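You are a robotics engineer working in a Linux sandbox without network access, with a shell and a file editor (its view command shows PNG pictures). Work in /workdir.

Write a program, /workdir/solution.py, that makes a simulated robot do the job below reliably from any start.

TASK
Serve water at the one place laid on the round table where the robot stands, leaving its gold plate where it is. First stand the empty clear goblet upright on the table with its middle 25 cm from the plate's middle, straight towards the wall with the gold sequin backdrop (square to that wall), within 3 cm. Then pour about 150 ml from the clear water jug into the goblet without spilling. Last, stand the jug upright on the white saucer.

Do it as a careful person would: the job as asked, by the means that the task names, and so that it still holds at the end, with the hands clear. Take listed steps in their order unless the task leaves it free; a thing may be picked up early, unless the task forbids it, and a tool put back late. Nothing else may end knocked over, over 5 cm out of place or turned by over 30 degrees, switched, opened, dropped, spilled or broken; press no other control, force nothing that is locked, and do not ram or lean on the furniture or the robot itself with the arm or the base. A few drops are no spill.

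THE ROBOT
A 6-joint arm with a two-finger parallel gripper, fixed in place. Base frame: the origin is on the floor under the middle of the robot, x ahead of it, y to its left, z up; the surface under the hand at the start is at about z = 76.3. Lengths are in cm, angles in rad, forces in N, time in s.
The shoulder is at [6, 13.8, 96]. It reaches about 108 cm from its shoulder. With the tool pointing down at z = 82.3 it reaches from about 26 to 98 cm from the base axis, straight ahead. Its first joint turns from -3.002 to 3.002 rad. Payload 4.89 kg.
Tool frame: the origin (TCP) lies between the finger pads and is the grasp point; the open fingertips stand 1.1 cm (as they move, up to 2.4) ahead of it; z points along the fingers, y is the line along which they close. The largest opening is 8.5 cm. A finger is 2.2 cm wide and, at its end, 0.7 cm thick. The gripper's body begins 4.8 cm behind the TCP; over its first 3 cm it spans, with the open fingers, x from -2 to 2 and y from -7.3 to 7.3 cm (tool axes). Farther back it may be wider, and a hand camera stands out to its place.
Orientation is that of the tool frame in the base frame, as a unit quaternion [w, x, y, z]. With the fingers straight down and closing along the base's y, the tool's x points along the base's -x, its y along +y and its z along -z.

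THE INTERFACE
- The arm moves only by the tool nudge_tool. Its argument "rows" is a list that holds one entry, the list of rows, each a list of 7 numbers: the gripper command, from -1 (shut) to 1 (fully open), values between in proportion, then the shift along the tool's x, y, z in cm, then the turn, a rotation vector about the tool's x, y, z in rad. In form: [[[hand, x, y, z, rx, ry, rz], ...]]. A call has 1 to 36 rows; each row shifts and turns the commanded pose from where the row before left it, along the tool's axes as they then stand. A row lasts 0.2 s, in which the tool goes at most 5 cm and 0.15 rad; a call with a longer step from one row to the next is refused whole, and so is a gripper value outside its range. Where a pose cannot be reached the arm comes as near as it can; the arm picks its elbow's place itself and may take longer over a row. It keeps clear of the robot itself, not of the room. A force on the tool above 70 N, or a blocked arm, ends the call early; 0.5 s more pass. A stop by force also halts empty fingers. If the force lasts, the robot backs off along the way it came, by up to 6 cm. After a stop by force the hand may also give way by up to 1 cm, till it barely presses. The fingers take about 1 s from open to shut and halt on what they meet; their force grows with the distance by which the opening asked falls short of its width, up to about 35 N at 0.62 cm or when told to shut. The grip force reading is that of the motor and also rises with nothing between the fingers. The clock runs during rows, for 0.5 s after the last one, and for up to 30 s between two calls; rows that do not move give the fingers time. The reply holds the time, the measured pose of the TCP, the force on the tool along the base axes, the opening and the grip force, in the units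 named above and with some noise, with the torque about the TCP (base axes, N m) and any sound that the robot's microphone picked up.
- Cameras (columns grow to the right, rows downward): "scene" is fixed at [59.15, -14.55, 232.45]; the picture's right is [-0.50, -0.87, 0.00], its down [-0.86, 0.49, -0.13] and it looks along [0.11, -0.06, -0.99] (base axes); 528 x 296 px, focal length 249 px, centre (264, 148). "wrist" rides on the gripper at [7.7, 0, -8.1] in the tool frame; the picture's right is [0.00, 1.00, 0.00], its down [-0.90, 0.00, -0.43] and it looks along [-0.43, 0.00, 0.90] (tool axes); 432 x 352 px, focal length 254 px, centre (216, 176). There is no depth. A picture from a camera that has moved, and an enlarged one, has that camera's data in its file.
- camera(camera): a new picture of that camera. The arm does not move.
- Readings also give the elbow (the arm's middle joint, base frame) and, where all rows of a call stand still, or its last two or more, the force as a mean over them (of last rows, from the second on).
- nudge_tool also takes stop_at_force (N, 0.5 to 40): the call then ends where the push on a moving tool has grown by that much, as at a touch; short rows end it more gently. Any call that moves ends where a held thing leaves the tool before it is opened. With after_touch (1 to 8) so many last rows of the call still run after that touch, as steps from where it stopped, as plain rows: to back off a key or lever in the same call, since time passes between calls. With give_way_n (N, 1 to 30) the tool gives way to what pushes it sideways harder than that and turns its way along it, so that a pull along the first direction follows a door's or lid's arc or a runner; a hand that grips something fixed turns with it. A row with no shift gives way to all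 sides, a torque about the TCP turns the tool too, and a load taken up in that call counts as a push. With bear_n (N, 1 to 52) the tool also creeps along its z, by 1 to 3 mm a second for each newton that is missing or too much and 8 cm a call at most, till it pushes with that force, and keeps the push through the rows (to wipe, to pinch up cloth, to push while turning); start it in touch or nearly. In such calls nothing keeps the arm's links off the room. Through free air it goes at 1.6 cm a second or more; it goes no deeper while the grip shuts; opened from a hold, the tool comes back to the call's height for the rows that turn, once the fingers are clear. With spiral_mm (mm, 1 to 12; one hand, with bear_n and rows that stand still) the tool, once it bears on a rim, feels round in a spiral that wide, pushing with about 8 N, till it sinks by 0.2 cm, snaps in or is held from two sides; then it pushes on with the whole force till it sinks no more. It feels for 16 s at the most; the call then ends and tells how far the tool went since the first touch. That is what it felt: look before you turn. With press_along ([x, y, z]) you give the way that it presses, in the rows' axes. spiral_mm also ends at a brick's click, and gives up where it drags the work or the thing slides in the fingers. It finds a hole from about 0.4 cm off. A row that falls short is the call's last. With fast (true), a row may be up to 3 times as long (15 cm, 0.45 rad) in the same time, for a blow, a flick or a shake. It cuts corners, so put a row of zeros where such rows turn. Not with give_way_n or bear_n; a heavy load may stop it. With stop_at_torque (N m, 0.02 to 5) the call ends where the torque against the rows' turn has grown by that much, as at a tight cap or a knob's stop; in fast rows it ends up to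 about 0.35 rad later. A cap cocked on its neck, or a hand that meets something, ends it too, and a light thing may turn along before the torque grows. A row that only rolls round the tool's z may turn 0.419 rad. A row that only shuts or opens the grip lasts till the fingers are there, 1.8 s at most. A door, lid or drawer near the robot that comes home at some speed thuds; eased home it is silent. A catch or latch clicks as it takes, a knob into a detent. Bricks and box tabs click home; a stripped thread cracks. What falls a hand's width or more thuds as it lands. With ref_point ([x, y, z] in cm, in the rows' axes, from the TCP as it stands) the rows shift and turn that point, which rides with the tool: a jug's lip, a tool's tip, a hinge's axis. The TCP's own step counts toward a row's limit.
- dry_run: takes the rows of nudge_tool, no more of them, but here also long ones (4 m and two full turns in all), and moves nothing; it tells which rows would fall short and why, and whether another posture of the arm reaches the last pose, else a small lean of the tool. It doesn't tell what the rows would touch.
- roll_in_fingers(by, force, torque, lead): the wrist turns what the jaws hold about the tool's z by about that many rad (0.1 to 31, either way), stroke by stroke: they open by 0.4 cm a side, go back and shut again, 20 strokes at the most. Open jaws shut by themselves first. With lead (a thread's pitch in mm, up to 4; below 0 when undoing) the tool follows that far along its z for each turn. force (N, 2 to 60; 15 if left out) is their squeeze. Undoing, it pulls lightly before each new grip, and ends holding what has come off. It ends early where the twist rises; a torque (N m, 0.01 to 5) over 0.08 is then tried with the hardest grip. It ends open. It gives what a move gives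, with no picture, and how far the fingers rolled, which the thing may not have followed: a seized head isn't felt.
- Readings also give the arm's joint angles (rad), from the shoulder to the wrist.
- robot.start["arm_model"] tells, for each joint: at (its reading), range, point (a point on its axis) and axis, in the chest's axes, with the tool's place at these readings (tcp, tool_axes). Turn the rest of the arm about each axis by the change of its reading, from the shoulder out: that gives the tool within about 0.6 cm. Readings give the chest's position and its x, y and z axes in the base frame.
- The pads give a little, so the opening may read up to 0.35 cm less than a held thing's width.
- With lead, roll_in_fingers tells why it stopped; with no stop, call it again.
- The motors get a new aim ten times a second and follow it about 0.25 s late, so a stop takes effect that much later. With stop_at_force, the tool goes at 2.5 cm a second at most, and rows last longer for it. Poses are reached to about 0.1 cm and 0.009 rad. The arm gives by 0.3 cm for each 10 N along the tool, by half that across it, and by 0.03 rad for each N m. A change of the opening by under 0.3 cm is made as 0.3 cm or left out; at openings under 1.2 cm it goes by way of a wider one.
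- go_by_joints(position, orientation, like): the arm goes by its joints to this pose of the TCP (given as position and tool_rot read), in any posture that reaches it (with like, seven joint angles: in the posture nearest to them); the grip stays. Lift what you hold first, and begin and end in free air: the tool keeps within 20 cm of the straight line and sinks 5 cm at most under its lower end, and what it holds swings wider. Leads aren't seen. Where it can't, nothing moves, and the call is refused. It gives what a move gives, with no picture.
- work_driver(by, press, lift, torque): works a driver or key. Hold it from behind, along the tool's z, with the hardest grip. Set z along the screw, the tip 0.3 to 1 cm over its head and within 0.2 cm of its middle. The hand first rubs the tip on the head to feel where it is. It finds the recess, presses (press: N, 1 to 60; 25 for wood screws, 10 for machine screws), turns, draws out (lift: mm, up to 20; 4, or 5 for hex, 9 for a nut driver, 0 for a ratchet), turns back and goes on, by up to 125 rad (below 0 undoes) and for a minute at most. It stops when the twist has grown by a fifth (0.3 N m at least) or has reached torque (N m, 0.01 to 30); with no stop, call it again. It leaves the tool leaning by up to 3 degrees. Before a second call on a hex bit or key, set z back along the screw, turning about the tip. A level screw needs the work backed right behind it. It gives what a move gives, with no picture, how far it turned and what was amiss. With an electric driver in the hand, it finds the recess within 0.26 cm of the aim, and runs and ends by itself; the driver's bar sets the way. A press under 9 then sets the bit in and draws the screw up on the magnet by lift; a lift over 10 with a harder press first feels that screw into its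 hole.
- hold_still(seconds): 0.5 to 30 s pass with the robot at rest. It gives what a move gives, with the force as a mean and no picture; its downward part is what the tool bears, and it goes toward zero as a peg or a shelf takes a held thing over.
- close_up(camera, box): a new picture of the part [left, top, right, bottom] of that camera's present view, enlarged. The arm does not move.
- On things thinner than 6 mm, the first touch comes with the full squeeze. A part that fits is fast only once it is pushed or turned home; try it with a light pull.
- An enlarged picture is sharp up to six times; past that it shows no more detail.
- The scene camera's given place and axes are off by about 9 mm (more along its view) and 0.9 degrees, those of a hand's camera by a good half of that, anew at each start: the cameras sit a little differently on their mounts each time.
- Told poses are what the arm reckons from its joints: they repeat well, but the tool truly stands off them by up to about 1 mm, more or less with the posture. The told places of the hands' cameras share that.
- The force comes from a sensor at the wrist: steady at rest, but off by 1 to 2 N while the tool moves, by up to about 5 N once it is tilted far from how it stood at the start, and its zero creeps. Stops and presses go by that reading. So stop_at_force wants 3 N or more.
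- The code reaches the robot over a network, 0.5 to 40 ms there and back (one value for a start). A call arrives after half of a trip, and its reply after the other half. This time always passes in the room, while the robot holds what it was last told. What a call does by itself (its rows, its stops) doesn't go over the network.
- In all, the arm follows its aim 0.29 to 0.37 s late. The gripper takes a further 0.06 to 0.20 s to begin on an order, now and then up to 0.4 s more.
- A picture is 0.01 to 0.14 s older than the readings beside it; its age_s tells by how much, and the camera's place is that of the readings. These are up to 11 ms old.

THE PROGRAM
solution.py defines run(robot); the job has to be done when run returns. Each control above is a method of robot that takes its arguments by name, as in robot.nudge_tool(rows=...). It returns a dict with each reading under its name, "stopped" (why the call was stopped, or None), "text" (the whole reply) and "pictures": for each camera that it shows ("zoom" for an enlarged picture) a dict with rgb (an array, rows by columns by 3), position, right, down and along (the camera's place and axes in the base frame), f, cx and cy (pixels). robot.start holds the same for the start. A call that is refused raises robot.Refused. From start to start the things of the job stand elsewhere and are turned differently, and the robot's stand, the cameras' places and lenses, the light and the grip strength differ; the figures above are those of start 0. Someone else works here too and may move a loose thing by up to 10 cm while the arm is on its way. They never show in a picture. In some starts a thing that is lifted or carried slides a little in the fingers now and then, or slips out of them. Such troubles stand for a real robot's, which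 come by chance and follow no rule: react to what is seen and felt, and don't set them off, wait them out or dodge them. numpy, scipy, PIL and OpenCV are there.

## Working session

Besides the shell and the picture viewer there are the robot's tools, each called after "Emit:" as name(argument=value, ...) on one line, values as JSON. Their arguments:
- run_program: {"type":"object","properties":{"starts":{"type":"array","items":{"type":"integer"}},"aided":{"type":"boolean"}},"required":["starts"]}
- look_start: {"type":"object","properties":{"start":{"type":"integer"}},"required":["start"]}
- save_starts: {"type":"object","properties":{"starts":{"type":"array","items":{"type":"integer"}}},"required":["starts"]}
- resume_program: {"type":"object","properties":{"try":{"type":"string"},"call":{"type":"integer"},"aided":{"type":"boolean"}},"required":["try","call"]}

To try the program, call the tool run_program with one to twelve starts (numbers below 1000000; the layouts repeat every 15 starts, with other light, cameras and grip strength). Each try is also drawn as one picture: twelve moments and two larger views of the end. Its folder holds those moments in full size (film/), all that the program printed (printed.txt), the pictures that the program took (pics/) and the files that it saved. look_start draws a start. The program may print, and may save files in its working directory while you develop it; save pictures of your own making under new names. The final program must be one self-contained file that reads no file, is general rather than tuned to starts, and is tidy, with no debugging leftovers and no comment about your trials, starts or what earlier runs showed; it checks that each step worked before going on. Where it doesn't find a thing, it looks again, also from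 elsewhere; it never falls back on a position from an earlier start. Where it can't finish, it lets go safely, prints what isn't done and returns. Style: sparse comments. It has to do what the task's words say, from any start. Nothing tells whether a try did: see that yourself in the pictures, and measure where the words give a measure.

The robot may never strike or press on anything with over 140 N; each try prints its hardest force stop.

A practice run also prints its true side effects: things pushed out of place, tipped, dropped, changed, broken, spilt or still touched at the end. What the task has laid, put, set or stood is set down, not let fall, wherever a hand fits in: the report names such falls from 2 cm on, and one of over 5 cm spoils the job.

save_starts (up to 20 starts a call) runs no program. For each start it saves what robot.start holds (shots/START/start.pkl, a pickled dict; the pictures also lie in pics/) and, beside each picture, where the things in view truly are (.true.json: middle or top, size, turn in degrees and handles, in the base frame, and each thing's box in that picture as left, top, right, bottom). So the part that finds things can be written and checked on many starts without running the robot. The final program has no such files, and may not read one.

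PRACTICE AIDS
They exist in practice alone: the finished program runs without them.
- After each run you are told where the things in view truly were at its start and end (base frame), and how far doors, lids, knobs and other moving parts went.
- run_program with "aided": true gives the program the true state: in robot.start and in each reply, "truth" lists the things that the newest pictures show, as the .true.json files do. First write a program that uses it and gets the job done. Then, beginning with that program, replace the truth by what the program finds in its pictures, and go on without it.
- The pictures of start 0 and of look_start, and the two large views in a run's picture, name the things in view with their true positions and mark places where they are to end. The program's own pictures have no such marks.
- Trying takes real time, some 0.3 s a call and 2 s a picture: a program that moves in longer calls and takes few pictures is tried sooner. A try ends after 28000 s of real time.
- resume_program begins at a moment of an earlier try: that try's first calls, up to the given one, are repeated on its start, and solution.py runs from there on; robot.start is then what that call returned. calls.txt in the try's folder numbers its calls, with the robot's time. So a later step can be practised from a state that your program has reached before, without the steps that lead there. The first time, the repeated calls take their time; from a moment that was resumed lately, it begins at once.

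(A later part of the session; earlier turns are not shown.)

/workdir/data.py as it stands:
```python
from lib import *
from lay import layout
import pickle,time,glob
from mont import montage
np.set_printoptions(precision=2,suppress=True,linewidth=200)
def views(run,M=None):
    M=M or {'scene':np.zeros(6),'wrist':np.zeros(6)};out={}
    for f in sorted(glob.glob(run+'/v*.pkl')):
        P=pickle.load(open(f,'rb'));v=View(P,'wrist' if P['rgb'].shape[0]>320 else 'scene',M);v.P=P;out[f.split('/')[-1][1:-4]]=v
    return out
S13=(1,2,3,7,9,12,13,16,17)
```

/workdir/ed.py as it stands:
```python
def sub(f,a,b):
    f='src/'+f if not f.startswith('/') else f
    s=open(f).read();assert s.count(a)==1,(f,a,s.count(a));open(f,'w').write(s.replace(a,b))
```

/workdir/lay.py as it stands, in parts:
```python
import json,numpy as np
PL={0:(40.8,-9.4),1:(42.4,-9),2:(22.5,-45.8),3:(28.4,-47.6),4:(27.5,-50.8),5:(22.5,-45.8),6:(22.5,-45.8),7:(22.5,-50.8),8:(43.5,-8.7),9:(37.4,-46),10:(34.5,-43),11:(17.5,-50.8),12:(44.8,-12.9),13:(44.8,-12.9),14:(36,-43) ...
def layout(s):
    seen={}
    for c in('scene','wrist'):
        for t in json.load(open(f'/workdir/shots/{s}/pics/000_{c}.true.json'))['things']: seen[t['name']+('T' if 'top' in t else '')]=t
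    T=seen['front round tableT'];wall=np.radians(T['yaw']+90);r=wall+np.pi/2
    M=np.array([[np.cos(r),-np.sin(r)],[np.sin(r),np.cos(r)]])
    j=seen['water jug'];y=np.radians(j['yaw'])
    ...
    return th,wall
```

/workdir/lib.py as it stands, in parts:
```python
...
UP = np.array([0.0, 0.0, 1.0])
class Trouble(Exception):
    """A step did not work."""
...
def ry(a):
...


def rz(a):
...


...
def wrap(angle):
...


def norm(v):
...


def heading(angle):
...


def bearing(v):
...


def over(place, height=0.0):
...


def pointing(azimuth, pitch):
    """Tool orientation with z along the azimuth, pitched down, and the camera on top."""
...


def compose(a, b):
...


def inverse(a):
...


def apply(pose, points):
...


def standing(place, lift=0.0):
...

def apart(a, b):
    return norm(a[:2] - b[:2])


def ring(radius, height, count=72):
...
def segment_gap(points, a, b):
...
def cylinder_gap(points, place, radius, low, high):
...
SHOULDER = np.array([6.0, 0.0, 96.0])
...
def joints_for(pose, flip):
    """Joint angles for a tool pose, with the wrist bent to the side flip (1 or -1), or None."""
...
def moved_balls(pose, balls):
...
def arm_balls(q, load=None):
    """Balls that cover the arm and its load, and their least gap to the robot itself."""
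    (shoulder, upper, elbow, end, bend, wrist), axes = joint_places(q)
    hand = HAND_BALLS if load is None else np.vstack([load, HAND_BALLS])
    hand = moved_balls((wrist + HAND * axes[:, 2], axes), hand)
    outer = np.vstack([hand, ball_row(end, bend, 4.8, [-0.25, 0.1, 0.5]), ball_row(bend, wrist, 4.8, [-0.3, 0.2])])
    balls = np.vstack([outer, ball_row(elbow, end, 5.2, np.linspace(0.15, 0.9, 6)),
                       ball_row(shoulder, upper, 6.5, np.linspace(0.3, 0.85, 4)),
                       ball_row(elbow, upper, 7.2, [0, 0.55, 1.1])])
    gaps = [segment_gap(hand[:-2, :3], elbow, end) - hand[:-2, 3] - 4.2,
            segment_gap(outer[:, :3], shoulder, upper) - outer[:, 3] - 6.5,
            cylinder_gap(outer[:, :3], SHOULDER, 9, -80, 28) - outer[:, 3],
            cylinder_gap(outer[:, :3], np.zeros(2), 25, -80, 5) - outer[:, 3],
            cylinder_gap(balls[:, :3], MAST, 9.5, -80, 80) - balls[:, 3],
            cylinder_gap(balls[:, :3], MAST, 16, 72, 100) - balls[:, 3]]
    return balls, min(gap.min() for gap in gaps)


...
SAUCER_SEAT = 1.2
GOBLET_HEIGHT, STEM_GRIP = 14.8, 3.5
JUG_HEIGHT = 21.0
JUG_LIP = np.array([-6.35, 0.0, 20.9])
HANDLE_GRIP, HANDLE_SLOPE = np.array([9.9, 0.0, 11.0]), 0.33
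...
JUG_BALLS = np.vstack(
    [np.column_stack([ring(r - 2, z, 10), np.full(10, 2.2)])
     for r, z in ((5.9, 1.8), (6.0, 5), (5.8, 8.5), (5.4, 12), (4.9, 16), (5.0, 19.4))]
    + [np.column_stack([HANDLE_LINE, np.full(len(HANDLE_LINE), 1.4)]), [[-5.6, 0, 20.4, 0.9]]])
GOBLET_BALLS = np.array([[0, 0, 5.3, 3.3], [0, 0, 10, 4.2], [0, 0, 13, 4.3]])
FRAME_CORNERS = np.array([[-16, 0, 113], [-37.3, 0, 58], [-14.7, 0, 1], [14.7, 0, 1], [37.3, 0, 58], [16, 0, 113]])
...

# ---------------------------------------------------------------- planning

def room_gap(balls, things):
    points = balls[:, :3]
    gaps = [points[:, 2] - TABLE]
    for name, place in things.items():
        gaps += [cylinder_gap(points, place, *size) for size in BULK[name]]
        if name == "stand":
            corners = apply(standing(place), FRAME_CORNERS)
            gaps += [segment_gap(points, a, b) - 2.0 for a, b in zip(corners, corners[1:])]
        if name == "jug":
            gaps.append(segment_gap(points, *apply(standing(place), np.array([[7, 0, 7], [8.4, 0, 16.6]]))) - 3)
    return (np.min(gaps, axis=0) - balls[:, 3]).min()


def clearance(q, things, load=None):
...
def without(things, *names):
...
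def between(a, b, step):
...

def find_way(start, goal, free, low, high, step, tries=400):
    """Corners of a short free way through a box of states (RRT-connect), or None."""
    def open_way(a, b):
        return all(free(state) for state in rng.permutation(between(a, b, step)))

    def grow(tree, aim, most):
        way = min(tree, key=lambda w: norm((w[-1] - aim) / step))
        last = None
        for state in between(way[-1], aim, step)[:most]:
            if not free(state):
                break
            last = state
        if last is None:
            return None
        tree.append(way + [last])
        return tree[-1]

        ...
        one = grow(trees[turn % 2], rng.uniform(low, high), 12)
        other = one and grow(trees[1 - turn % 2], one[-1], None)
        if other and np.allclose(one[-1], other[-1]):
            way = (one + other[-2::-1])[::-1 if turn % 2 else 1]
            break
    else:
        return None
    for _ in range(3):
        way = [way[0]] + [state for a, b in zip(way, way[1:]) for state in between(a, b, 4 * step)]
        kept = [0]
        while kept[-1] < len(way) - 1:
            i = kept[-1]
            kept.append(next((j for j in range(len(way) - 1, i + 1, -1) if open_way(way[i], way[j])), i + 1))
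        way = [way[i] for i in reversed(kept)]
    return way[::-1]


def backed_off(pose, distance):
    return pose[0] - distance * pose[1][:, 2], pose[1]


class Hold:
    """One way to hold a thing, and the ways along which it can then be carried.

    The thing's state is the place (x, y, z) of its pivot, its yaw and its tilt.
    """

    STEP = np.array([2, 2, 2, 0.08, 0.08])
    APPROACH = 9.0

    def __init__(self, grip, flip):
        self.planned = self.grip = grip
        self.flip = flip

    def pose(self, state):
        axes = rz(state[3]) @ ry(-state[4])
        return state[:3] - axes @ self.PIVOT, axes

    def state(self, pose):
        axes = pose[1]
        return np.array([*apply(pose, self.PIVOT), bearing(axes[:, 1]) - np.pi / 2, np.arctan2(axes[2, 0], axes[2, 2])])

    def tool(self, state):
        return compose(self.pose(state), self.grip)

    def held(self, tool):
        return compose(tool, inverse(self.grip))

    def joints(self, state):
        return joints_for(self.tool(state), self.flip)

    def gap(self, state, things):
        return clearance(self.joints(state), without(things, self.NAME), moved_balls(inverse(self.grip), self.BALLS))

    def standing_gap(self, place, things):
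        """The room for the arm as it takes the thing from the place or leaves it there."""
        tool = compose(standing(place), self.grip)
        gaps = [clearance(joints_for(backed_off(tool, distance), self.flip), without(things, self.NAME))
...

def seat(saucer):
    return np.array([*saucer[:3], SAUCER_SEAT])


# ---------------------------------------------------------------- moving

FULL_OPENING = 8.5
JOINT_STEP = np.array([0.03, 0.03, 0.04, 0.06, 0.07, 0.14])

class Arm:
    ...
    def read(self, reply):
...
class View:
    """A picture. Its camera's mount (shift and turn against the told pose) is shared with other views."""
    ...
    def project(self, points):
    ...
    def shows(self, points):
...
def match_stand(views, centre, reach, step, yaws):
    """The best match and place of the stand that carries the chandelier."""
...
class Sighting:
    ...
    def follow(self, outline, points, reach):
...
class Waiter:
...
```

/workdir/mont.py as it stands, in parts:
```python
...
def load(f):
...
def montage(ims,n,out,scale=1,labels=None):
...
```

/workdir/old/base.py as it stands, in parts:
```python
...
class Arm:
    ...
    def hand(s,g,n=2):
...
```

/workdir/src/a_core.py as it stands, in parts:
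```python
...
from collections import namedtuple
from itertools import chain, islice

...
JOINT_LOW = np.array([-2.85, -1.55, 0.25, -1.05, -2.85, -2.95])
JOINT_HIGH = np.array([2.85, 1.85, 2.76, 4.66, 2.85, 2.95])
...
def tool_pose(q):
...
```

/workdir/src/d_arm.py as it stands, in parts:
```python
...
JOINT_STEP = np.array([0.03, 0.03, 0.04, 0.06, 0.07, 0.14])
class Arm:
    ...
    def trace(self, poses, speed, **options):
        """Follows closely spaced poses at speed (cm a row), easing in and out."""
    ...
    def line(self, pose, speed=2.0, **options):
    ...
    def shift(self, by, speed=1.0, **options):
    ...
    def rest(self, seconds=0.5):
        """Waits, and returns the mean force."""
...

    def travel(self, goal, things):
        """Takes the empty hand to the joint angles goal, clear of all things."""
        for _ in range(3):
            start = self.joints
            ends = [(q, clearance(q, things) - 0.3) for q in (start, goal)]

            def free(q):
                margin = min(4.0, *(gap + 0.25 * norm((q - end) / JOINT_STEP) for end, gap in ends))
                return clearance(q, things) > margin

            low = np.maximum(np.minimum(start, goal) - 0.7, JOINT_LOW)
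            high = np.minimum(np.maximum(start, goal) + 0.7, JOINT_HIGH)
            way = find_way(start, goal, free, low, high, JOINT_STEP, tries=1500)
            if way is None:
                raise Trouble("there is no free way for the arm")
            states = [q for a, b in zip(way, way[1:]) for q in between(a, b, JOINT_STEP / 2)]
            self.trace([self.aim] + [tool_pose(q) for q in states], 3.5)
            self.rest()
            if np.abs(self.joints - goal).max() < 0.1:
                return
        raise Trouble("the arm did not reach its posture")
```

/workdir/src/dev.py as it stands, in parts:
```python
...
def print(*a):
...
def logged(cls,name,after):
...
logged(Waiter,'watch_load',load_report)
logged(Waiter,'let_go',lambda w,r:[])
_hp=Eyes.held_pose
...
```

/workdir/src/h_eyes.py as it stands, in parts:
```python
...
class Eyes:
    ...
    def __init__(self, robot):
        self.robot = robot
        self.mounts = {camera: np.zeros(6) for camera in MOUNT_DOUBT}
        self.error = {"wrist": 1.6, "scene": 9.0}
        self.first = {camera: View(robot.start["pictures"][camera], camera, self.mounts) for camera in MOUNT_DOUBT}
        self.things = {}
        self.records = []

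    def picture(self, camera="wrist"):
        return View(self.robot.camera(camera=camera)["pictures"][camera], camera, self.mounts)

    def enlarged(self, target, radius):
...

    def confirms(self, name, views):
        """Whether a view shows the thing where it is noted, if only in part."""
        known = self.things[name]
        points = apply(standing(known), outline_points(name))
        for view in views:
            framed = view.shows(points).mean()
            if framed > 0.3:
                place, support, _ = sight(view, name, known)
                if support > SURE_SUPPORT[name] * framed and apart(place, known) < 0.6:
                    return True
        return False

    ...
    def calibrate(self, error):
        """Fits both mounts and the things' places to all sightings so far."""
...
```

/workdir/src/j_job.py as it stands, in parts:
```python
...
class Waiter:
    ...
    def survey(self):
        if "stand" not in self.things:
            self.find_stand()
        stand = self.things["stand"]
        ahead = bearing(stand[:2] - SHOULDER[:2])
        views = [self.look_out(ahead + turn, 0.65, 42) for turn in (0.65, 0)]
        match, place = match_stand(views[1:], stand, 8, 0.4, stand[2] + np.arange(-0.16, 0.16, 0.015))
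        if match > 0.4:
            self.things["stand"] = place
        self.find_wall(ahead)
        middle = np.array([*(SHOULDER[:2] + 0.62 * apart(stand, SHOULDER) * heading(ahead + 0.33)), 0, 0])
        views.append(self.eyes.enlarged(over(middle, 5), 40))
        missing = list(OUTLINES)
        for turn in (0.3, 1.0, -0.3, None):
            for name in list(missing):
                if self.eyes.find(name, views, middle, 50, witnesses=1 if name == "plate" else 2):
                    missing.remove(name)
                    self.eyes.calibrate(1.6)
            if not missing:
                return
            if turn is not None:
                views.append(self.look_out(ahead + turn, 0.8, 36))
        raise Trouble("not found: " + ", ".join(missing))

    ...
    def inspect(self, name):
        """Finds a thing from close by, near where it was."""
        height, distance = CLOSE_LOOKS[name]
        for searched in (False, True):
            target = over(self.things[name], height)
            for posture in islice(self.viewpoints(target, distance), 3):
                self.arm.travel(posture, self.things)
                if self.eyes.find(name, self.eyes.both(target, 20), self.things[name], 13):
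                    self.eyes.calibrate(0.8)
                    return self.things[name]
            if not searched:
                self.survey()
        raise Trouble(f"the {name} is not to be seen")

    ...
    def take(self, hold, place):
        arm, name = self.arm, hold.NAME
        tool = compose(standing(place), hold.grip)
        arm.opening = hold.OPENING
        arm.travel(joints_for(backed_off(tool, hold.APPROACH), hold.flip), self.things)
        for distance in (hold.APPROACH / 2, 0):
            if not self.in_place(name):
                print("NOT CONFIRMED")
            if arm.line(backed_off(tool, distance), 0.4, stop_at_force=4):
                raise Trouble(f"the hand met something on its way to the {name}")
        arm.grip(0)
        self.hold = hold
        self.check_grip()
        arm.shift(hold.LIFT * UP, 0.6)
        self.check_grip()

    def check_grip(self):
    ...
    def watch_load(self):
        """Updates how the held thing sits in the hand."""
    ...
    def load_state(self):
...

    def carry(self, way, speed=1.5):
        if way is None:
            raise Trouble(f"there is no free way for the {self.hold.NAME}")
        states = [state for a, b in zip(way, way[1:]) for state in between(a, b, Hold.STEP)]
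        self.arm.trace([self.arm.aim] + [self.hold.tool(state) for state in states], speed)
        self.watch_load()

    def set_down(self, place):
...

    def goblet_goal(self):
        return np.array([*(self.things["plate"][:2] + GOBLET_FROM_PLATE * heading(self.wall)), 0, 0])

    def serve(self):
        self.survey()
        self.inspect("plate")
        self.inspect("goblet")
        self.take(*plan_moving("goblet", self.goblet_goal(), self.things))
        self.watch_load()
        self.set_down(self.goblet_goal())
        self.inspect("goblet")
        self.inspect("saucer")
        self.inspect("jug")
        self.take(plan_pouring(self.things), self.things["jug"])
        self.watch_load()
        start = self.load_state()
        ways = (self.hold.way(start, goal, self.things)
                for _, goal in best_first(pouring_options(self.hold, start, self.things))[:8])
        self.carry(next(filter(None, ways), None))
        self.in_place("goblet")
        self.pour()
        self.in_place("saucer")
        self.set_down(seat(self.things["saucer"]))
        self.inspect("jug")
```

```bash
cd /workdir && cat > k0.py <<'E'
from data import *
class R:pass
C=[]
for s in range(20):
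    r=R();r.start=pickle.load(open(f'shots/{s}/start.pkl','rb'));w=Waiter(r);C.append([*w.camera[0],*w.camera[1][:,2],w.eyes.first['wrist'].focal])
print(np.min(C,0),np.max(C,0))
ims=[]
for s in range(12):
    fs=sorted(glob.glob(f'runs/015_start{s}/v*.pkl'));L=pickle.load(open(fs[9],'rb'));V=views(f'runs/015_start{s}',L['mounts']);th,w=layout(s)
    vs=[v for k,v in V.items() if int(k[:3])<20]
    t=time.time();st=L['things']['stand'];use=[v for v in vs if v.shows(over(st)[None])[0]]
    m,p=match_stand(use,st,2.5,.25,st[2]+np.arange(-.05,.05,.01))
    print(s,len(use),round(m,2),(st-th['stand'])[:2],(p-th['stand'])[:2],np.degrees(wrap(2*(p[2]-th['stand'][2]))/2).round(1),round(time.time()-t,1))
    if s in(5,9):
        for v in (vs[1],vs[2],vs[6]):
            im=v.P['rgb'][...,::-1].copy();im=cv2.resize(im,None,fx=1.25,fy=1.25);c=apply(standing(p),FRAME_CORNERS)
            for a,b in zip(c,c[1:]):
                for u in v.project(np.linspace(a,b,15)):cv2.circle(im,tuple(np.int32((u+.5)*1.25)),1,(255,0,0),-1)
            for r_,z in((19,23),(27,44)):
                for u in v.project(apply(standing(p),ring(r_,z))):cv2.circle(im,tuple(np.int32((u+.5)*1.25)),1,(0,0,255),-1)
            ims.append(im)
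montage(ims,3,'pics/m.png')
E
python3 k0.py
```

```text
[  7.59  -0.1   -8.1   -0.43  -0.     0.9  253.7 ] [  7.84   0.12  -8.03  -0.43   0.     0.9  253.7 ]
0 4 0.49 [ 0.69 -1.15] [ 0.69 -0.15] 2.0 0.1
1 4 0.43 [ 0.19 -0.85] [-0.56 -0.6 ] 0.9 0.1
2 4 0.54 [-0.1  0.8] [-0.6 -0.2] -0.8 0.1
3 4 0.62 [-0.2 -0.2] [ 0.05 -0.2 ] 0.6 0.1
4 4 0.64 [-0.1 -1.6] [ 0.15 -0.6 ] 0.6 0.1
5 4 0.62 [0.  1.7] [-0.25 -0.05] 0.3 0.1
6 4 0.54 [-1.3  0.4] [ 0.2 -0.6] 0.9 0.1
7 4 0.46 [ 0.2 -2.4] [ 0.2  -0.65] 1.8 0.1
8 4 0.58 [ 0.79 -0.15] [0.29 0.35] 1.8 0.1
9 4 0.58 [-0.4  1.1] [-0.15 -0.4 ] 0.9 0.1
10 4 0.62 [-0.2 -1.3] [-0.2  -0.55] 0.1 0.1
11 4 0.64 [ 1.1 -0.4] [-0.15 -0.4 ] 0.6 0.1
```

View /workdir/pics/m.png

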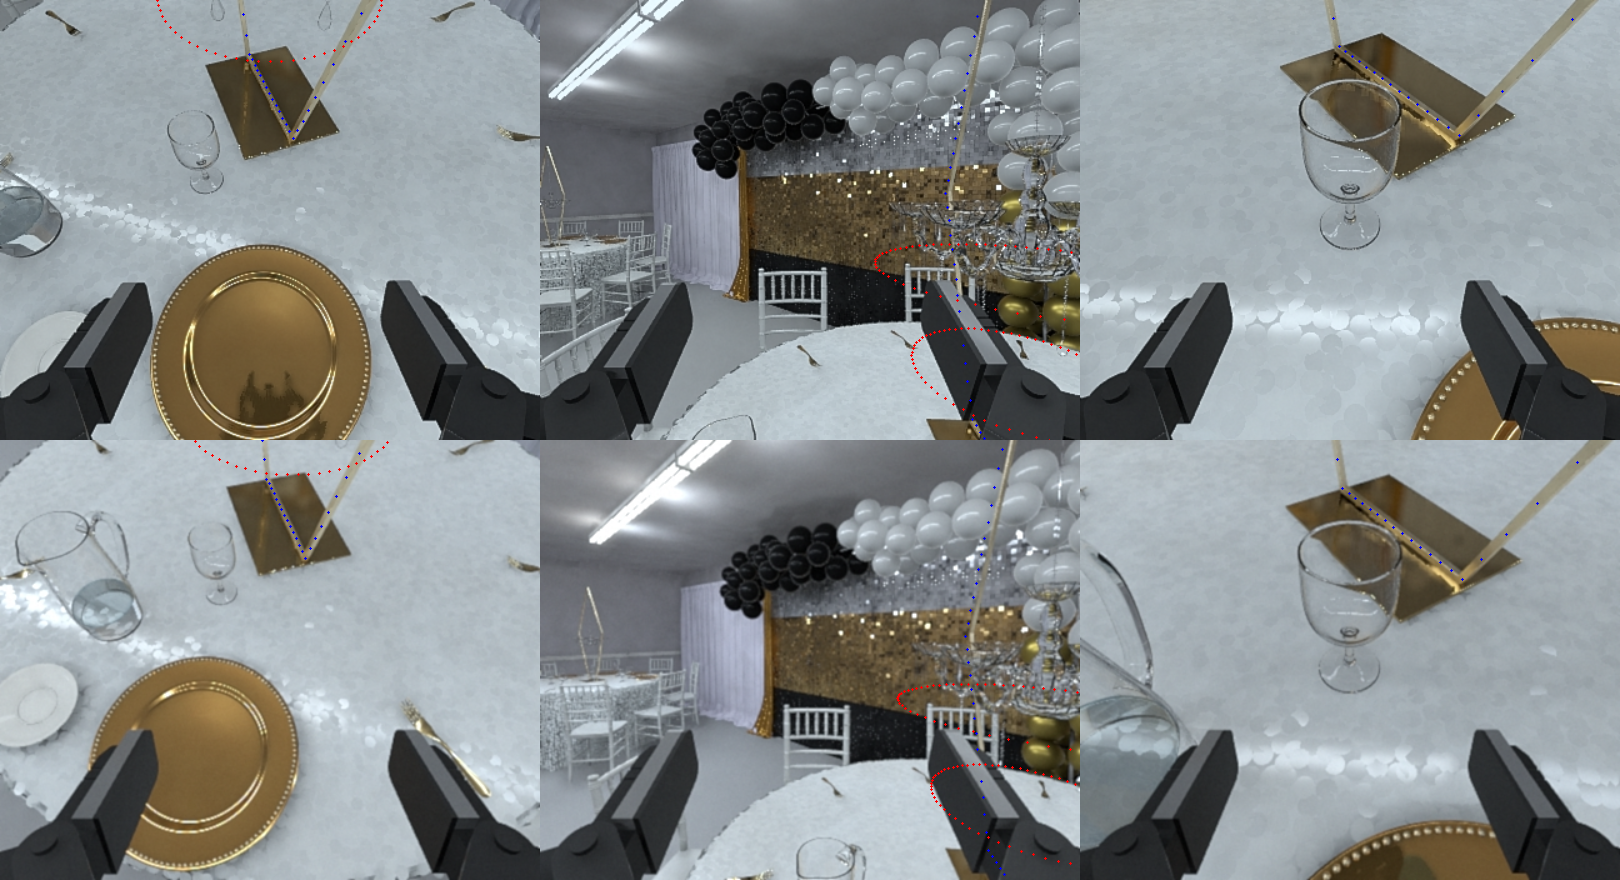

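```bash
cd /workdir && python3 - <<'E'
from ed import sub
sub('a_core.py','''    gaps = [segment_gap(hand[:-2, :3], elbow, end) - hand[:-2, 3] - 4.2,
''','''    gaps = [segment_gap(hand[:-2, :3], elbow, end) - hand[:-2, 3] - 4.6,
            segment_gap(hand[:-4, :3], 1.25 * end - 0.25 * bend, bend) - hand[:-4, 3] - 5.0,
''')
sub('b_things.py','GOBLET_HEIGHT, STEM_GRIP = 14.8, 3.5','GOBLET_HEIGHT, BOWL_WIDEST = 14.8, 10.8')
sub('b_things.py','JUG_LIP = np.array([-6.35, 0.0, 20.9])','JUG_LIP, JUG_TOE = np.array([-6.35, 0.0, 20.9]), np.array([-5.3, 0.0, 0.0])')
s=open('src/c_plan.py').read()
s=s[:s.index('def backed_off')].replace('a, b) - 2.0 for','a, b) - 1.3 for')
s=s.replace('''def find_way(start, goal, free, low, high, step, tries=400):''','''def find_way(start, goal, free, low, high, step, tries, may_turn=lambda state: True):''')
s=s.replace('''            last = state
''','''            if may_turn(state):
                last = state
''')
s=s.replace('''        way = [way[0]] + [state for a, b in zip(way, way[1:]) for state in between(a, b, 4 * step)]
''','''        way = [way[0], *filter(may_turn, along(way, 4 * step)[:-1]), way[-1]]
''')
s=s.replace('''def find_way(''','''def along(way, step):
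    return [state for a, b in zip(way, way[1:]) for state in between(a, b, step)]


def best_first(options):
    return sorted(options, key=lambda option: -option[0])


def first_found(results):
    return next(filter(None, results), None)


def find_way(''')
s+='''def backed_off(pose, distance):
    return pose[0] - distance * pose[1][:, 2], pose[1]


class Hold:
    """One way to hold a thing, and the ways along which it can then be carried.

    The grip is the tool's pose in the thing's frame. The thing's state is the place (x, y, z) of its pivot,
    its yaw and its tilt.
    """

    STEP = np.array([2, 2, 2, 0.08, 0.08])
    APPROACH = 9.0

    def __init__(self, grip, flip, merit):
        self.planned = self.grip = grip
        self.flip, self.merit = flip, merit

    def pose(self, state):
        axes = rz(state[3]) @ ry(-state[4])
        return state[:3] - axes @ self.PIVOT, axes

    def state(self, pose):
        axes = pose[1]
        return np.array([*apply(pose, self.PIVOT), bearing(axes[:, 1]) - np.pi / 2, np.arctan2(axes[2, 0], axes[2, 2])])

    def tool(self, state):
        return compose(self.pose(state), self.grip)

    def held(self, tool):
        return compose(tool, inverse(self.grip))

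    def joints(self, state):
        return joints_for(self.tool(state), self.flip)

    def gap(self, state, things, distance=0.0):
        """The room for the arm and the thing, with the hand that far from its grip."""
        grip = backed_off(self.grip, distance)
        return clearance(joints_for(compose(self.pose(state), grip), self.flip), without(things, self.NAME),
                         moved_balls(inverse(grip), self.BALLS))

    def standing_gap(self, place, things):
        """The room as the arm takes the thing from the place or leaves it there."""
        states = self.rising(place)
        things = without(things, "saucer") if place[3] else things
        least = min(self.gap(states[0], things, distance) for distance in np.linspace(0, self.APPROACH, 3))
        return least if least < 0 else min(least, *(self.gap(state, things) for state in states[::-2]))

    def turns_to(self, start, goal):
        """The goal with its yaw counted so that the wrist gets there without passing a joint's end."""
        turn = wrap(goal[3] - start[3])
        for whole in (turn, turn - 2 * np.pi * np.sign(turn)):
            goal = np.array([*goal[:3], start[3] + whole, goal[4]])
            joints = [q for q in map(self.joints, np.linspace(start, goal, 14)) if q is not None]
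            if len(joints) > 1 and np.abs(np.diff(joints, axis=0)).max() < 2.5:
                return goal
        return None

    def way(self, start, goal, things):
        def free(state):
            margin = min(3.0, *(gap + 0.2 * norm((state - end) / self.STEP) for end, gap in ends))
            return self.gap(state, things) > margin

        if self.joints(goal) is None:
            return None
        ends = [(state, self.gap(state, things) - 0.3) for state in (start, goal)]
        low = np.minimum(start, goal) - [20, 20, 0, 0.6, 0]
        high = np.maximum(start, goal) + [20, 20, 20, 0.6, 0]
        return find_way(start, goal, free, low, high, self.STEP, 500)

    def way_to_stand(self, start, place, things):
        """A way to just over the place, ending at the yaw that suits the arm best."""
        options = []
        for yaw in start[3] + np.arange(-np.pi, np.pi, np.pi / 24):
            place = turned(place, yaw)
            room = self.standing_gap(place, things)
            goal = self.turns_to(start, self.rising(place)[-1]) if room > 0 else None
            if goal is not None:
                options.append((min(room, 3) - 0.6 * abs(goal[3] - start[3]), goal))
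        return first_found(self.way(start, goal, things) for _, goal in best_first(options)[:8])


class BowlHold(Hold):
    """From the side, round the widest part of the goblet, so that it hangs from the fingers."""

    NAME, PIVOT, BALLS = "goblet", np.zeros(3), GOBLET_BALLS
    OPENING, WIDTHS = FULL_OPENING, (7.0, 8.2)

    def __init__(self, pitch, flip):
        super().__init__((BOWL_WIDEST * UP, pointing(0, pitch)), flip, -3 * pitch)

    def rising(self, place):
        return [self.state(standing(place, lift)) for lift in (0, 2.5)]


class HandleHold(Hold):
    """From one side of the jug, with a finger through its handle. The steeper, the firmer."""

    NAME, PIVOT, BALLS = "jug", JUG_LIP, JUG_BALLS
    OPENING, WIDTHS = 3.6, (1.0, 3.0)

    def __init__(self, side, pitch, flip):
        axes = ry(HANDLE_SLOPE) @ pointing(side * np.pi / 2, pitch)
        super().__init__((HANDLE_GRIP + 0.2 * axes[:, 2], axes), flip, 5 * pitch)
        self.side, self.pitch = side, pitch

    def rising(self, place):
        """Upright, the jug would lever the fingers open: it is rolled onto its toe and carried leaning."""
        toe = apply(standing(place), JUG_TOE)
        states = []
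        for tilt, lift in [(tilt, 0) for tilt in np.linspace(0, 0.5, 6)] + [(CARRY_TILT, 2.5), (CARRY_TILT, 5)]:
            axes = rz(place[2]) @ ry(-tilt)
            states.append(self.state((toe + lift * UP - axes @ JUG_TOE, axes)))
        return states


def handle_holds():
    return [HandleHold(side, pitch, flip) for side in (1, -1) for pitch in np.arange(0.4, 0.91, 0.1) for flip in (1, -1)]


def plan_moving(name, goal, things):
    """The best hold for moving a thing to the goal, and the thing's place with the yaw that it is taken at."""
    place = things[name]
    if name == "jug":
        choices = [(hold, place, 0) for hold in handle_holds()]
    else:
        choices = [(BowlHold(pitch, flip), turned(place, bearing(place[:2] - SHOULDER[:2]) + turn), 0.5 * abs(turn))
                   for pitch in (0.25, 0.35) for flip in (-1, 1) for turn in np.arange(-1.6, 1.7, 0.2)]
    rooms = [hold.standing_gap(start, things) for hold, start, _ in choices]
    options = [(min(room, 3) + hold.merit - cost, hold, start)
               for room, (hold, start, cost) in zip(rooms, choices) if room > 0.3]
    for _, hold, start in best_first(options)[:8]:
        if hold.way_to_stand(hold.rising(start)[-1], goal, things):
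            return hold, start
    raise Trouble(f"there is no way to move the {name}")


def pouring_state(goblet, yaw, tilt):
    height = GOBLET_HEIGHT + np.interp(tilt, [0.6, 1.05], [5.5, 2.8])
    return np.array([*over(goblet[:2] + 0.8 * heading(yaw), height), yaw, tilt])


def pouring_options(hold, start, things):
    """The states from which the jug can pour into the goblet, each with its merit."""
    options = []
    for yaw in start[3] + np.arange(-np.pi, np.pi, 0.1):
        room = np.inf
        for tilt in np.linspace(FULL_TILT, READY_TILT, 5):
            if room > 0.5:
                room = min(room, hold.gap(pouring_state(things["goblet"], yaw, tilt), without(things, "goblet")))
        goal = hold.turns_to(start, pouring_state(things["goblet"], yaw, READY_TILT)) if room > 0.5 else None
        if goal is not None:
            options.append((min(room, 3) - 0.4 * abs(goal[3] - start[3]), goal))
    return options


def plan_pouring(things):
    """The best hold on the jug for pouring and then standing it on the saucer, or None."""
    options = []
    for hold in handle_holds():
        start = hold.rising(things["jug"])[-1]
        room = hold.standing_gap(things["jug"], things)
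        if room > 0.3:
            options += [(merit + min(room, 3) + hold.merit, hold, start, goal)
                        for merit, goal in best_first(pouring_options(hold, start, things))[:2]]
    for _, hold, start, goal in best_first(options)[:12]:
        if hold.way(start, goal, things) and hold.way_to_stand(goal, seat(things["saucer"]), things):
            return hold
    return None


'''
s=s.replace('''---- planning

''','''---- planning

CARRY_TILT, READY_TILT, FULL_TILT = 0.7, 0.8, 1.5


''')
open('src/c_plan.py','w').write(s)
sub('d_arm.py','FULL_OPENING = 8.5\n','')
sub('a_core.py','MAST = ','FULL_OPENING = 8.5\nMAST = ')
sub('a_core.py','def apart(','''def turned(place, yaw):
    return np.array([*place[:2], yaw, place[3]])


def apart(''')
open('src/b_things.py','a').write('''def seat(saucer):
    return np.array([*saucer[:3], SAUCER_SEAT])


''')
E
cat src/[a-k]_*.py > lib.py; cat > k0.py <<'E'
from data import *
def why(h,st,th,d=0):
    g=backed_off(h.grip,d);q=joints_for(compose(h.pose(st),g),h.flip)
    if q is None:return '    -  '
    balls,own=arm_balls(q,moved_balls(inverse(g),h.BALLS));own0=arm_balls(q)[1]
    p=balls[:,:3];r=balls[:,3];s=th['stand'];c=apply(standing(s),FRAME_CORNERS)
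    g={'c':cylinder_gap(p,s,19,23,45),'C':cylinder_gap(p,s,27,44,70),'f':np.min([segment_gap(p,a,b)-1.3 for a,b in zip(c,c[1:])],0),'g':cylinder_gap(p,th['goblet'],4,0,14.8)}
    v,k=min([((v-r).min(),k+str((v-r).argmin()-len(h.BALLS))) for k,v in g.items()]+[(own+1e-6,'j'),(own0,'o')]);return f'{v:4.1f}{k:3}'
for s in (0,9,6,7,12):
    th,w=layout(s);th['goblet']=th['plate']+[*25*heading(w),0,0];print(s)
    for h in handle_holds():
        R=h.rising(th['jug']);o=[why(h,R[0],th,9),why(h,R[0],th),why(h,R[3],th),why(h,R[5],th),why(h,R[-1],th)]
        if sum('-  ' in x for x in o)<3:print(f'{h.side:2} {h.flip:2} {h.pitch:.1f}',*o,h.joints(R[0]),h.joints(R[-1]))
E
python3 k0.py
```

```text
0
 1  1 0.4  1.1f13 -2.2g15  0.6g15  3.3g15  7.8o   [-0.55  0.86  1.59  2.69  0.39  2.19] [-0.47  0.54  1.97  3.37  0.59  2.12]
 1 -1 0.4     -   -4.8c17 -4.8f14 -0.6f14  3.5f14 [-0.55  1.2   0.71 -0.99 -0.39 -0.95] [-0.47  0.56  1.44 -0.28 -0.59 -1.02]
 1  1 0.5  1.0f13  0.9g15  3.1g15  5.4g15  7.8o   [-0.54  0.82  1.56  2.52  0.48  2.1 ] [-0.45  0.48  1.98  3.26  0.69  2.08]
 1 -1 0.5     -       -   -3.2f14 -0.3f14  4.0C14 None [-0.45  0.55  1.41 -0.39 -0.69 -1.06]
 1  1 0.6  0.7c12  1.3c13  5.5g15  7.4g14  7.8o   [-0.52  0.79  1.52  2.38  0.57  2.05] [-0.42  0.44  1.97  3.15  0.8   2.06]
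 1 -1 0.6     -       -   -1.4c15  0.8f14  3.0C14 None [-0.42  0.55  1.37 -0.48 -0.8  -1.09]
 1  1 0.7 -0.5c12  0.6c13  7.8o    7.8o    7.8o   [-0.5   0.78  1.47  2.27  0.66  2.02] [-0.39  0.4   1.96  3.06  0.91  2.05]
 1 -1 0.7     -       -   -2.3c15  1.3C17  2.3C14 None [-0.39  0.55  1.33 -0.56 -0.91 -1.1 ]
 1  1 0.8 -1.8c13  0.1c13  6.9C13  7.8o    7.8o   [-0.48  0.77  1.41  2.16  0.75  2.  ] [-0.35  0.37  1.93  2.97  1.02  2.05]
 1  1 0.9 -2.8c13 -0.1c13  5.6C13  7.8o    7.8o   [-0.46  0.77  1.35  2.07  0.84  1.99] [-0.32  0.35  1.9   2.88  1.13  2.05]
-1  1 0.8     -       -    2.8o    2.1o    1.4o   None [ 0.06  0.81  0.9   1.22  2.29 -0.39]
-1  1 0.9     -       -    3.4o    2.5o    1.6o   None [ 0.05  0.74  1.01  1.4   2.25 -0.48]
9
 1  1 0.4  1.2f13 -3.4g16  0.7g16  4.0g16  7.8o   [-1.28  1.21  0.86  2.44  0.41  2.33] [-1.21  0.83  1.41  3.14  0.63  2.17]
 1  1 0.5  1.0f13 -0.1g16  3.1g16  6.1g16  7.8o   [-1.27  1.18  0.82  2.24  0.49  2.22] [-1.19  0.78  1.42  3.04  0.72  2.12]
 1  1 0.6  0.8c12  1.4c13  5.5g16  7.8o    7.8o   [-1.26  1.17  0.76  2.08  0.57  2.14] [-1.17  0.74  1.43  2.94  0.83  2.09]
 1  1 0.7 -0.5c12  0.7c13  7.8o    7.8o    7.8o   [-1.24  1.19  0.67  1.93  0.66  2.09] [-1.14  0.71  1.42  2.85  0.93  2.08]
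 1  1 0.8 -1.7c13  0.2c13  7.0C13  7.8o    7.8o   [-1.23  1.21  0.55  1.78  0.75  2.06] [-1.12  0.69  1.39  2.77  1.03  2.07]
 1  1 0.9 -2.8c13 -0.0c13  5.7C13  7.8o    7.8o   [-1.21  1.27  0.39  1.63  0.84  2.04] [-1.09  0.68  1.36  2.68  1.14  2.07]
6
-1  1 0.4  2.0o    2.0j    3.2j    3.5j    4.4j   [-0.51  1.13  1.16  3.16  2.53 -2.9 ] [-0.67  0.72  1.67  3.52  2.15 -2.49]
-1 -1 0.4 -2.4o       -    0.3o    1.3o    2.4o   None [-0.67  0.66  1.23 -0.13 -2.15  0.65]
-1  1 0.5  2.2o    2.2j    2.8j    3.6j    5.2j   [-0.51  1.07  1.18  2.97  2.5  -2.77] [-0.7   0.67  1.69  3.4   2.06 -2.45]
-1 -1 0.5     -       -    0.7o    1.9o    3.2o   None [-0.7   0.67  1.17 -0.26 -2.06  0.69]
-1  1 0.6  2.7o    1.6j    2.6j    4.2j    6.3j   [-0.52  1.03  1.17  2.78  2.45 -2.67] [-0.72  0.62  1.7   3.28  1.98 -2.43]
-1 -1 0.6     -       -    1.2o    2.7o    4.1o   None [-0.72  0.68  1.12 -0.39 -1.98  0.71]
-1  1 0.7  3.5o    0.8j    2.9j    5.1j    7.0o   [-0.53  1.01  1.14  2.6   2.4  -2.58] [-0.74  0.58  1.7   3.16  1.89 -2.42]
-1 -1 0.7     -       -    1.9o    3.4o    4.9o   None [-0.74  0.69  1.06 -0.51 -1.89  0.72]
-1  1 0.8  4.4o    0.8j    3.7j    6.2j    7.3o   [-0.54  0.99  1.09  2.43  2.33 -2.51] [-0.77  0.55  1.68  3.04  1.81 -2.41]
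-1  1 0.9  5.2o    1.4j    4.8j    7.0o    7.6o   [-0.56  0.98  1.03  2.27  2.27 -2.46] [-0.8   0.52  1.66  2.92  1.72 -2.42]
7
 1  1 0.4     -       -    3.2f14  2.7f14  3.2f14 None [-1.33  0.85  0.89  0.69  0.83 -0.04]
 1  1 0.5     -       -    4.4c13  4.3f14  5.1f14 None [-1.33  0.78  1.    0.86  0.83  0.05]
 1  1 0.6     -       -    5.2C14  5.9f14  4.8C13 None [-1.33  0.71  1.1   1.02  0.84  0.15]
 1  1 0.7     -       -    5.3C14  6.8C13  5.1C13 None [-1.33  0.64  1.19  1.18  0.86  0.24]
 1  1 0.8     -       -    6.0C14  6.3C13  6.3C13 None [-1.32  0.58  1.27  1.33  0.88  0.33]
 1  1 0.9     -       -    6.5C13  6.8C13  7.1o   None [-1.31  0.53  1.35  1.48  0.91  0.41]
-1  1 0.4 -0.4o   -1.3j   -1.2j   -1.3j   -1.0j   [-0.7   0.98  1.36  2.69  2.74 -2.31] [-0.79  0.62  1.84  3.36  2.51 -2.18]
-1 -1 0.4     -       -   -2.9o   -2.3o   -1.6o   None [-0.79  0.63  1.31 -0.3  -2.51  0.96]
-1  1 0.5  0.7o   -2.2j   -1.7j   -1.0j    0.0j   [-0.71  0.93  1.34  2.51  2.66 -2.2 ] [-0.81  0.55  1.87  3.25  2.41 -2.13]
-1 -1 0.5     -       -   -2.1o   -1.4o   -0.5o   None [-0.81  0.62  1.29 -0.4  -2.41  1.01]
-1  1 0.6  2.0o   -2.1j   -0.9j    0.2j    1.7j   [-0.73  0.9   1.32  2.36  2.57 -2.13] [-0.84  0.49  1.88  3.16  2.31 -2.11]
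-1 -1 0.6     -       -   -1.1o   -0.3o    0.7o   None [-0.84  0.6   1.27 -0.48 -2.31  1.03]
-1  1 0.7  3.2o   -1.0j    0.6j    1.9j    3.6j   [-0.74  0.88  1.28  2.24  2.48 -2.09] [-0.87  0.44  1.89  3.07  2.2  -2.09]
-1 -1 0.7     -       -   -0.1o    0.8o    1.9o   None [-0.87  0.59  1.26 -0.56 -2.2   1.05]
-1  1 0.8  4.4o    0.6j    2.3j    3.8j    5.4j   [-0.76  0.87  1.24  2.13  2.4  -2.06] [-0.9   0.4   1.89  2.98  2.09 -2.09]
-1  1 0.9  5.1o    2.4j    4.1j    5.5j    6.6o   [-0.78  0.86  1.19  2.03  2.31 -2.04] [-0.93  0.37  1.89  2.9   1.98 -2.1 ]
12
 1  1 0.4  3.1g14  1.9g14  5.6g14  7.8o    7.8o   [-0.28  0.94  1.46  2.77  0.41  2.34] [-0.19  0.62  1.84  3.38  0.64  2.2 ]
 1 -1 0.4     -   -5.4c14  1.3c14  6.6C14  5.5C14 [-0.28  1.3   0.46 -1.   -0.41 -0.8 ] [-0.19  0.62  1.32 -0.28 -0.64 -0.95]
 1  1 0.5  5.9c13  3.7g14  7.6g14  7.8o    7.8o   [-0.27  0.89  1.43  2.58  0.49  2.23] [-0.17  0.56  1.85  3.26  0.74  2.15]
 1 -1 0.5     -       -    0.8c14  5.1C14  5.2C14 None [-0.17  0.62  1.28 -0.39 -0.74 -0.99]
 1  1 0.6  5.6c13  6.1g14  7.8o    7.8o    7.8o   [-0.26  0.87  1.39  2.42  0.57  2.15] [-0.14  0.52  1.85  3.16  0.85  2.12]
 1 -1 0.6     -       -    0.7c14  3.8C14  5.3C14 None [-0.14  0.63  1.23 -0.49 -0.85 -1.02]
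 1  1 0.7  5.6c13  7.8o    7.8o    7.8o    7.8o   [-0.24  0.85  1.34  2.29  0.66  2.11] [-0.11  0.48  1.83  3.06  0.95  2.11]
 1 -1 0.7     -       -    0.8c14  2.7C14  5.7C14 None [-0.11  0.64  1.18 -0.58 -0.95 -1.03]
 1  1 0.8  4.3C13  7.8o    7.8o    7.8o    7.8o   [-0.22  0.85  1.28  2.17  0.75  2.08] [-0.08  0.45  1.81  2.96  1.06  2.1 ]
 1  1 0.9  2.6C13  7.8o    7.8o    7.8o    7.8o   [-0.2   0.85  1.21  2.06  0.83  2.06] [-0.05  0.44  1.78  2.87  1.17  2.11]
```

```bash
cd /workdir && python3 - <<'E'
from ed import sub
sub('c_plan.py','''    APPROACH = 9.0

''','\n')
sub('c_plan.py','OPENING, WIDTHS = FULL_OPENING, (7.0, 8.2)','OPENING, WIDTHS, APPROACH, FEEL_FROM = FULL_OPENING, (7.0, 8.2), 10.0, 0.9')
sub('c_plan.py','OPENING, WIDTHS = 3.6, (1.0, 3.0)','OPENING, WIDTHS, APPROACH, FEEL_FROM = 3.6, (1.0, 3.0), 8.0, 0.2')
sub('c_plan.py','[(tilt, 0) for tilt in np.linspace(0, 0.5, 6)] + [(CARRY_TILT, 2.5), (CARRY_TILT, 5)]','[(tilt, 0) for tilt in np.linspace(0, CARRY_TILT - 0.1, 6)] + [(CARRY_TILT, 5)]')
s=open('src/d_arm.py').read()
s=s[:s.index('    def travel')]+'''    def travel(self, goal, things):
        """Takes the empty hand to the joint angles goal, clear of all things."""
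        def free(q):
            margin = min(4.0, *(gap + 0.25 * norm((q - end) / JOINT_STEP) for end, gap in ends))
            return clearance(q, things) > margin

        def bent(q):
            return abs(q[4]) > 0.25

        ends = [(q, clearance(q, things) - 0.3) for q in (self.joints, goal)]
        low = np.maximum(np.minimum(self.joints, goal) - 0.7, JOINT_LOW)
        high = np.minimum(np.maximum(self.joints, goal) + 0.7, JOINT_HIGH)
        way = find_way(self.joints, goal, free, low, high, JOINT_STEP, 1500, may_turn=bent)
        if way is None:
            raise Trouble("there is no free way for the arm")
        # A straight wrist leaves the posture open, so those stretches are crossed by the joints.
        for number, (is_bent, stretch) in enumerate(groupby(along(way, JOINT_STEP / 2), bent)):
            if is_bent:
                stretch = list(stretch)
                if number:
                    self.swing(stretch[0])
                self.trace([self.aim] + [tool_pose(q) for q in stretch], 3.5)
        self.rest()
        if np.abs(self.joints - goal).max() > 0.15:
            raise Trouble("the arm did not reach its posture")

    def swing(self, q):
        position, axes = tool_pose(q)
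        try:
            self.read(self.robot.go_by_joints(position=position.tolist(), like=np.insert(q, 2, 0).tolist(),
                                              orientation=np.roll(Rotation.from_matrix(axes).as_quat(), 1).tolist()))
        except self.robot.Refused as refusal:
            raise Trouble(str(refusal)) from refusal
        self.aim = self.pose
        if self.reply["stopped"] or np.abs(self.joints - q).max() > 0.15:
            raise Trouble(self.reply["stopped"] or "the arm did not reach its posture")


'''
open('src/d_arm.py','w').write(s)
sub('a_core.py','chain, islice','chain, groupby, islice')
sub('j_job.py','''        arm.shift(hold.LIFT * UP, 0.6)
        self.check_grip()
''','''        self.carry(hold.rising(place), 1.0)
''')
s=open('src/j_job.py').read()
s=s[:s.index('    def carry')]+'''    def follow(self, states, speed):
        self.arm.trace([self.arm.aim] + [self.hold.tool(state) for state in along(states, Hold.STEP)], speed)

    def carry(self, way, speed=1.5):
        if way is None:
            raise Trouble(f"there is no free way for the {self.hold.NAME}")
        self.follow(way, speed)
        self.watch_load()

    def set_down(self, place):
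        arm, hold = self.arm, self.hold
        self.carry(hold.way_to_stand(self.load_state(), place, self.things))
        place = turned(place, self.load_state()[3])
        self.follow([self.load_state()] + hold.rising(place + [0, 0, 0, hold.FEEL_FROM])[::-1], 0.7)
        arm.rest()
        if not arm.shift(-3 * UP, 0.1, stop_at_force=3.5):
            raise Trouble(f"the {hold.NAME} did not come to stand")
        self.things[hold.NAME] = place
        self.let_go()

    def let_go(self):
        hold, self.hold = self.hold, None
        self.arm.grip(hold.OPENING)
        self.arm.line(backed_off(self.arm.aim, hold.APPROACH), 1.2)

'''+s[s.index('    def goblet_goal'):]
s=s.replace('''        match, place = match_stand(views[1:], stand, 8, 0.4, stand[2] + np.arange(-0.16, 0.16, 0.015))
        if match > 0.4:
            self.things["stand"] = place
''','''        self.eyes.refit_stand(8, 0.16)
''').replace('''        self.watch_load()
        self.set_down(self.goblet''','''        self.set_down(self.goblet''').replace('''        self.watch_load()
        start =''','''        start =''').replace('''                    self.eyes.calibrate(0.8)
''','''                    self.eyes.calibrate(0.8)
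                    self.eyes.refit_stand(2.5, 0.05)
''')
open('src/j_job.py','w').write(s)
sub('h_eyes.py','''        return View(self.robot.camera(camera=camera)["pictures"][camera], camera, self.mounts)
''','''        view = View(self.robot.camera(camera=camera)["pictures"][camera], camera, self.mounts)
        if "stand" in self.things and view.shows(over(self.things["stand"])):
            self.stand_views.append(view)
        return view
''')
sub('h_eyes.py','''        self.records = []
''','''        self.records = []
        self.stand_views = []
''')
sub('h_eyes.py','''    def confirms(''','''    def refit_stand(self, reach, turn):
        stand = self.things["stand"]
        if self.stand_views:
            match, place = match_stand(self.stand_views, stand, reach, reach / 12, stand[2] + np.linspace(-turn, turn, 13))
            if match > 0.3:
                self.things["stand"] = place

    def confirms(''')
sub('dev.py',"logged(Waiter,'let_go'","""logged(Waiter,'follow',lambda w,r,*a:[w.arm.width,w.arm.reply['gripper_force'],w.arm.reply['wrist_force']])
logged(Arm,'swing',lambda w,r,q:[q,w.arm.joints-q,w.arm.pose[0]-tool_pose(q)[0]])
logged(Waiter,'let_go'""")
E
cat > src/x3.py <<'E'
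def pour(w):
    s=w.load_state();w.carry([s]+[pouring_state(w.things['goblet'],s[3],t) for t in(.8,1.05)]);w.carry([w.load_state(),pouring_state(w.things['goblet'],s[3],.8)])
Waiter.pour=pour
def run(robot):
    import traceback
    try:Waiter(robot).serve()
    except Exception:print(traceback.format_exc()[-400:]);builtins.print('FAILED')
E
sh mk.sh x3
```

```text
(no output)
```

Emit:
run_program(starts=[3,4,5,6,7,9,10], aided=true)

```text
start 3: the program ran to its end; ended at 74 s after 54 calls; force stops 0; side effects: none; picture: runs/018_start3/film.png
truly, at the start (base frame, cm): goblet middle [48.0, -77.0, 83.7], turned 180.0 degrees; front round table top [45.0, -105.0, 76.3], turned 180.0 degrees; water jug middle [63.9, -58.0, 86.8], turned -171.0 degrees; saucer top [64.0, -40.7, 76.9], turned -88.0 degrees
truly, at the end (base frame, cm): goblet middle [28.6, -72.6, 83.7], turned 179.0 degrees; front round table top [45.0, -105.0, 76.3], turned 180.0 degrees; water jug middle [63.9, -58.0, 86.8], turned -171.0 degrees; saucer top [64.0, -40.7, 76.9], turned -88.0 degrees; saucer middle [64.0, -40.7, 77.3], turned -88.0 degrees; charger plate middle [28.4, -47.6, 77.2], turned 180.0 degrees
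FAILED

start 4: the program ran to its end; ended at 73 s after 54 calls; force stops 0; side effects: none; picture: runs/018_start4/film.png
truly, at the start (base frame, cm): goblet middle [48.0, -77.0, 83.7], turned 180.0 degrees; front round table top [45.0, -105.0, 76.3], turned 180.0 degrees; water jug middle [76.1, -56.3, 86.8], turned 3.0 degrees; saucer top [55.8, -39.9, 76.9], turned 71.0 degrees
truly, at the end (base frame, cm): goblet middle [26.1, -75.4, 83.7], turned 175.0 degrees; front round table top [45.0, -105.0, 76.3], turned 180.0 degrees; water jug middle [76.1, -56.3, 86.8], turned 3.0 degrees; saucer top [55.8, -39.9, 76.9], turned 71.0 degrees; saucer middle [55.8, -39.9, 77.3], turned 71.0 degrees; charger plate middle [27.5, -50.8, 77.2], turned -180.0 degrees
FAILED

start 5: the program ran to its end; ended at 74 s after 54 calls; force stops 0; side effects: none; picture: runs/018_start5/film.png
truly, at the start (base frame, cm): goblet middle [43.0, -72.0, 83.7], turned 180.0 degrees; front round table top [40.0, -100.0, 76.3], turned 180.0 degrees; water jug middle [68.7, -49.4, 86.8], turned 104.0 degrees; saucer top [50.5, -34.1, 76.9], turned -95.0 degrees
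truly, at the end (base frame, cm): goblet middle [22.6, -70.9, 83.7], turned 172.0 degrees; front round table top [40.0, -100.0, 76.3], turned 180.0 degrees; water jug middle [68.7, -49.4, 86.8], turned 104.0 degrees; saucer top [50.5, -34.1, 76.9], turned -95.0 degrees; saucer middle [50.5, -34.1, 77.3], turned -95.0 degrees; charger plate middle [22.5, -45.8, 77.2], turned 180.0 degrees
FAILED

start 6: the program ran to its end; ended at 74 s after 54 calls; force stops 0; side effects: none; picture: runs/018_start6/film.png
truly, at the start (base frame, cm): goblet middle [43.0, -72.0, 83.7], turned 180.0 degrees; front round table top [40.0, -100.0, 76.3], turned 180.0 degrees; water jug middle [69.5, -47.6, 86.8], turned 7.0 degrees; saucer top [50.4, -31.5, 76.9], turned -94.0 degrees; charger plate middle [22.5, -45.8, 77.2], turned -180.0 degrees
truly, at the end (base frame, cm): goblet middle [22.1, -70.7, 83.7], turned 169.0 degrees; front round table top [40.0, -100.0, 76.3], turned 180.0 degrees; water jug middle [69.5, -47.6, 86.8], turned 7.0 degrees; saucer top [50.4, -31.5, 76.9], turned -94.0 degrees; saucer middle [50.4, -31.5, 77.3], turned -94.0 degrees; charger plate middle [22.5, -45.8, 77.2], turned -180.0 degrees
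FAILED

start 7: the program ran to its end; ended at 75 s after 54 calls; force stops 0; side effects: none; picture: runs/018_start7/film.png
truly, at the start (base frame, cm): goblet middle [43.0, -77.0, 83.7], turned 180.0 degrees; front round table top [40.0, -105.0, 76.3], turned 180.0 degrees; water jug middle [51.5, -52.7, 86.8], turned -24.0 degrees; saucer top [72.1, -46.0, 76.9], turned 86.0 degrees; fork middle [-4.8, -61.4, 77.1], turned -33.0 degrees
truly, at the end (base frame, cm): goblet middle [21.9, -74.3, 83.7], turned 172.0 degrees; front round table top [40.0, -105.0, 76.3], turned 180.0 degrees; water jug middle [51.5, -52.7, 86.8], turned -24.0 degrees; saucer top [72.1, -46.0, 76.9], turned 86.0 degrees; charger plate middle [22.5, -50.8, 77.2], turned -180.0 degrees; saucer middle [72.1, -46.0, 77.3], turned 86.0 degrees
FAILED

start 9: the program ran to its end; ended at 72 s after 54 calls; force stops 0; side effects: none; picture: runs/018_start9/film.png
truly, at the start (base frame, cm): goblet middle [48.0, -77.0, 83.7], turned 180.0 degrees; front round table top [45.0, -105.0, 76.3], turned 180.0 degrees; water jug middle [65.0, -65.4, 86.8], turned -90.0 degrees; saucer top [66.6, -42.4, 76.9], turned -127.0 degrees
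truly, at the end (base frame, cm): goblet middle [37.5, -71.1, 83.7], turned 175.0 degrees; front round table top [45.0, -105.0, 76.3], turned 180.0 degrees; water jug middle [65.0, -65.4, 86.8], turned -90.0 degrees; saucer top [66.6, -42.4, 76.9], turned -127.0 degrees; charger plate middle [37.4, -46.0, 77.2], turned 180.0 degrees; saucer middle [66.6, -42.4, 77.3], turned -127.0 degrees
FAILED

start 10: the program ran to its end; ended at 70 s after 54 calls; force stops 0; side effects: none; picture: runs/018_start10/film.png
truly, at the start (base frame, cm): goblet middle [43.0, -72.0, 83.7], turned 180.0 degrees; front round table top [40.0, -100.0, 76.3], turned 180.0 degrees; water jug middle [60.0, -60.4, 86.8], turned -90.0 degrees; saucer top [63.4, -36.4, 76.9], turned 72.0 degrees; charger plate middle [34.5, -43.0, 77.2], turned -180.0 degrees; saucer middle [63.4, -36.4, 77.3], turned 72.0 degrees
truly, at the end (base frame, cm): goblet middle [34.6, -68.1, 83.7], turned -180.0 degrees; front round table top [40.0, -100.0, 76.3], turned 180.0 degrees; water jug middle [60.0, -60.4, 86.8], turned -90.0 degrees; saucer top [63.4, -36.4, 76.9], turned 72.0 degrees; charger plate middle [34.5, -43.0, 77.2], turned -180.0 degrees; saucer middle [63.4, -36.4, 77.3], turned 72.0 degrees
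FAILED
```

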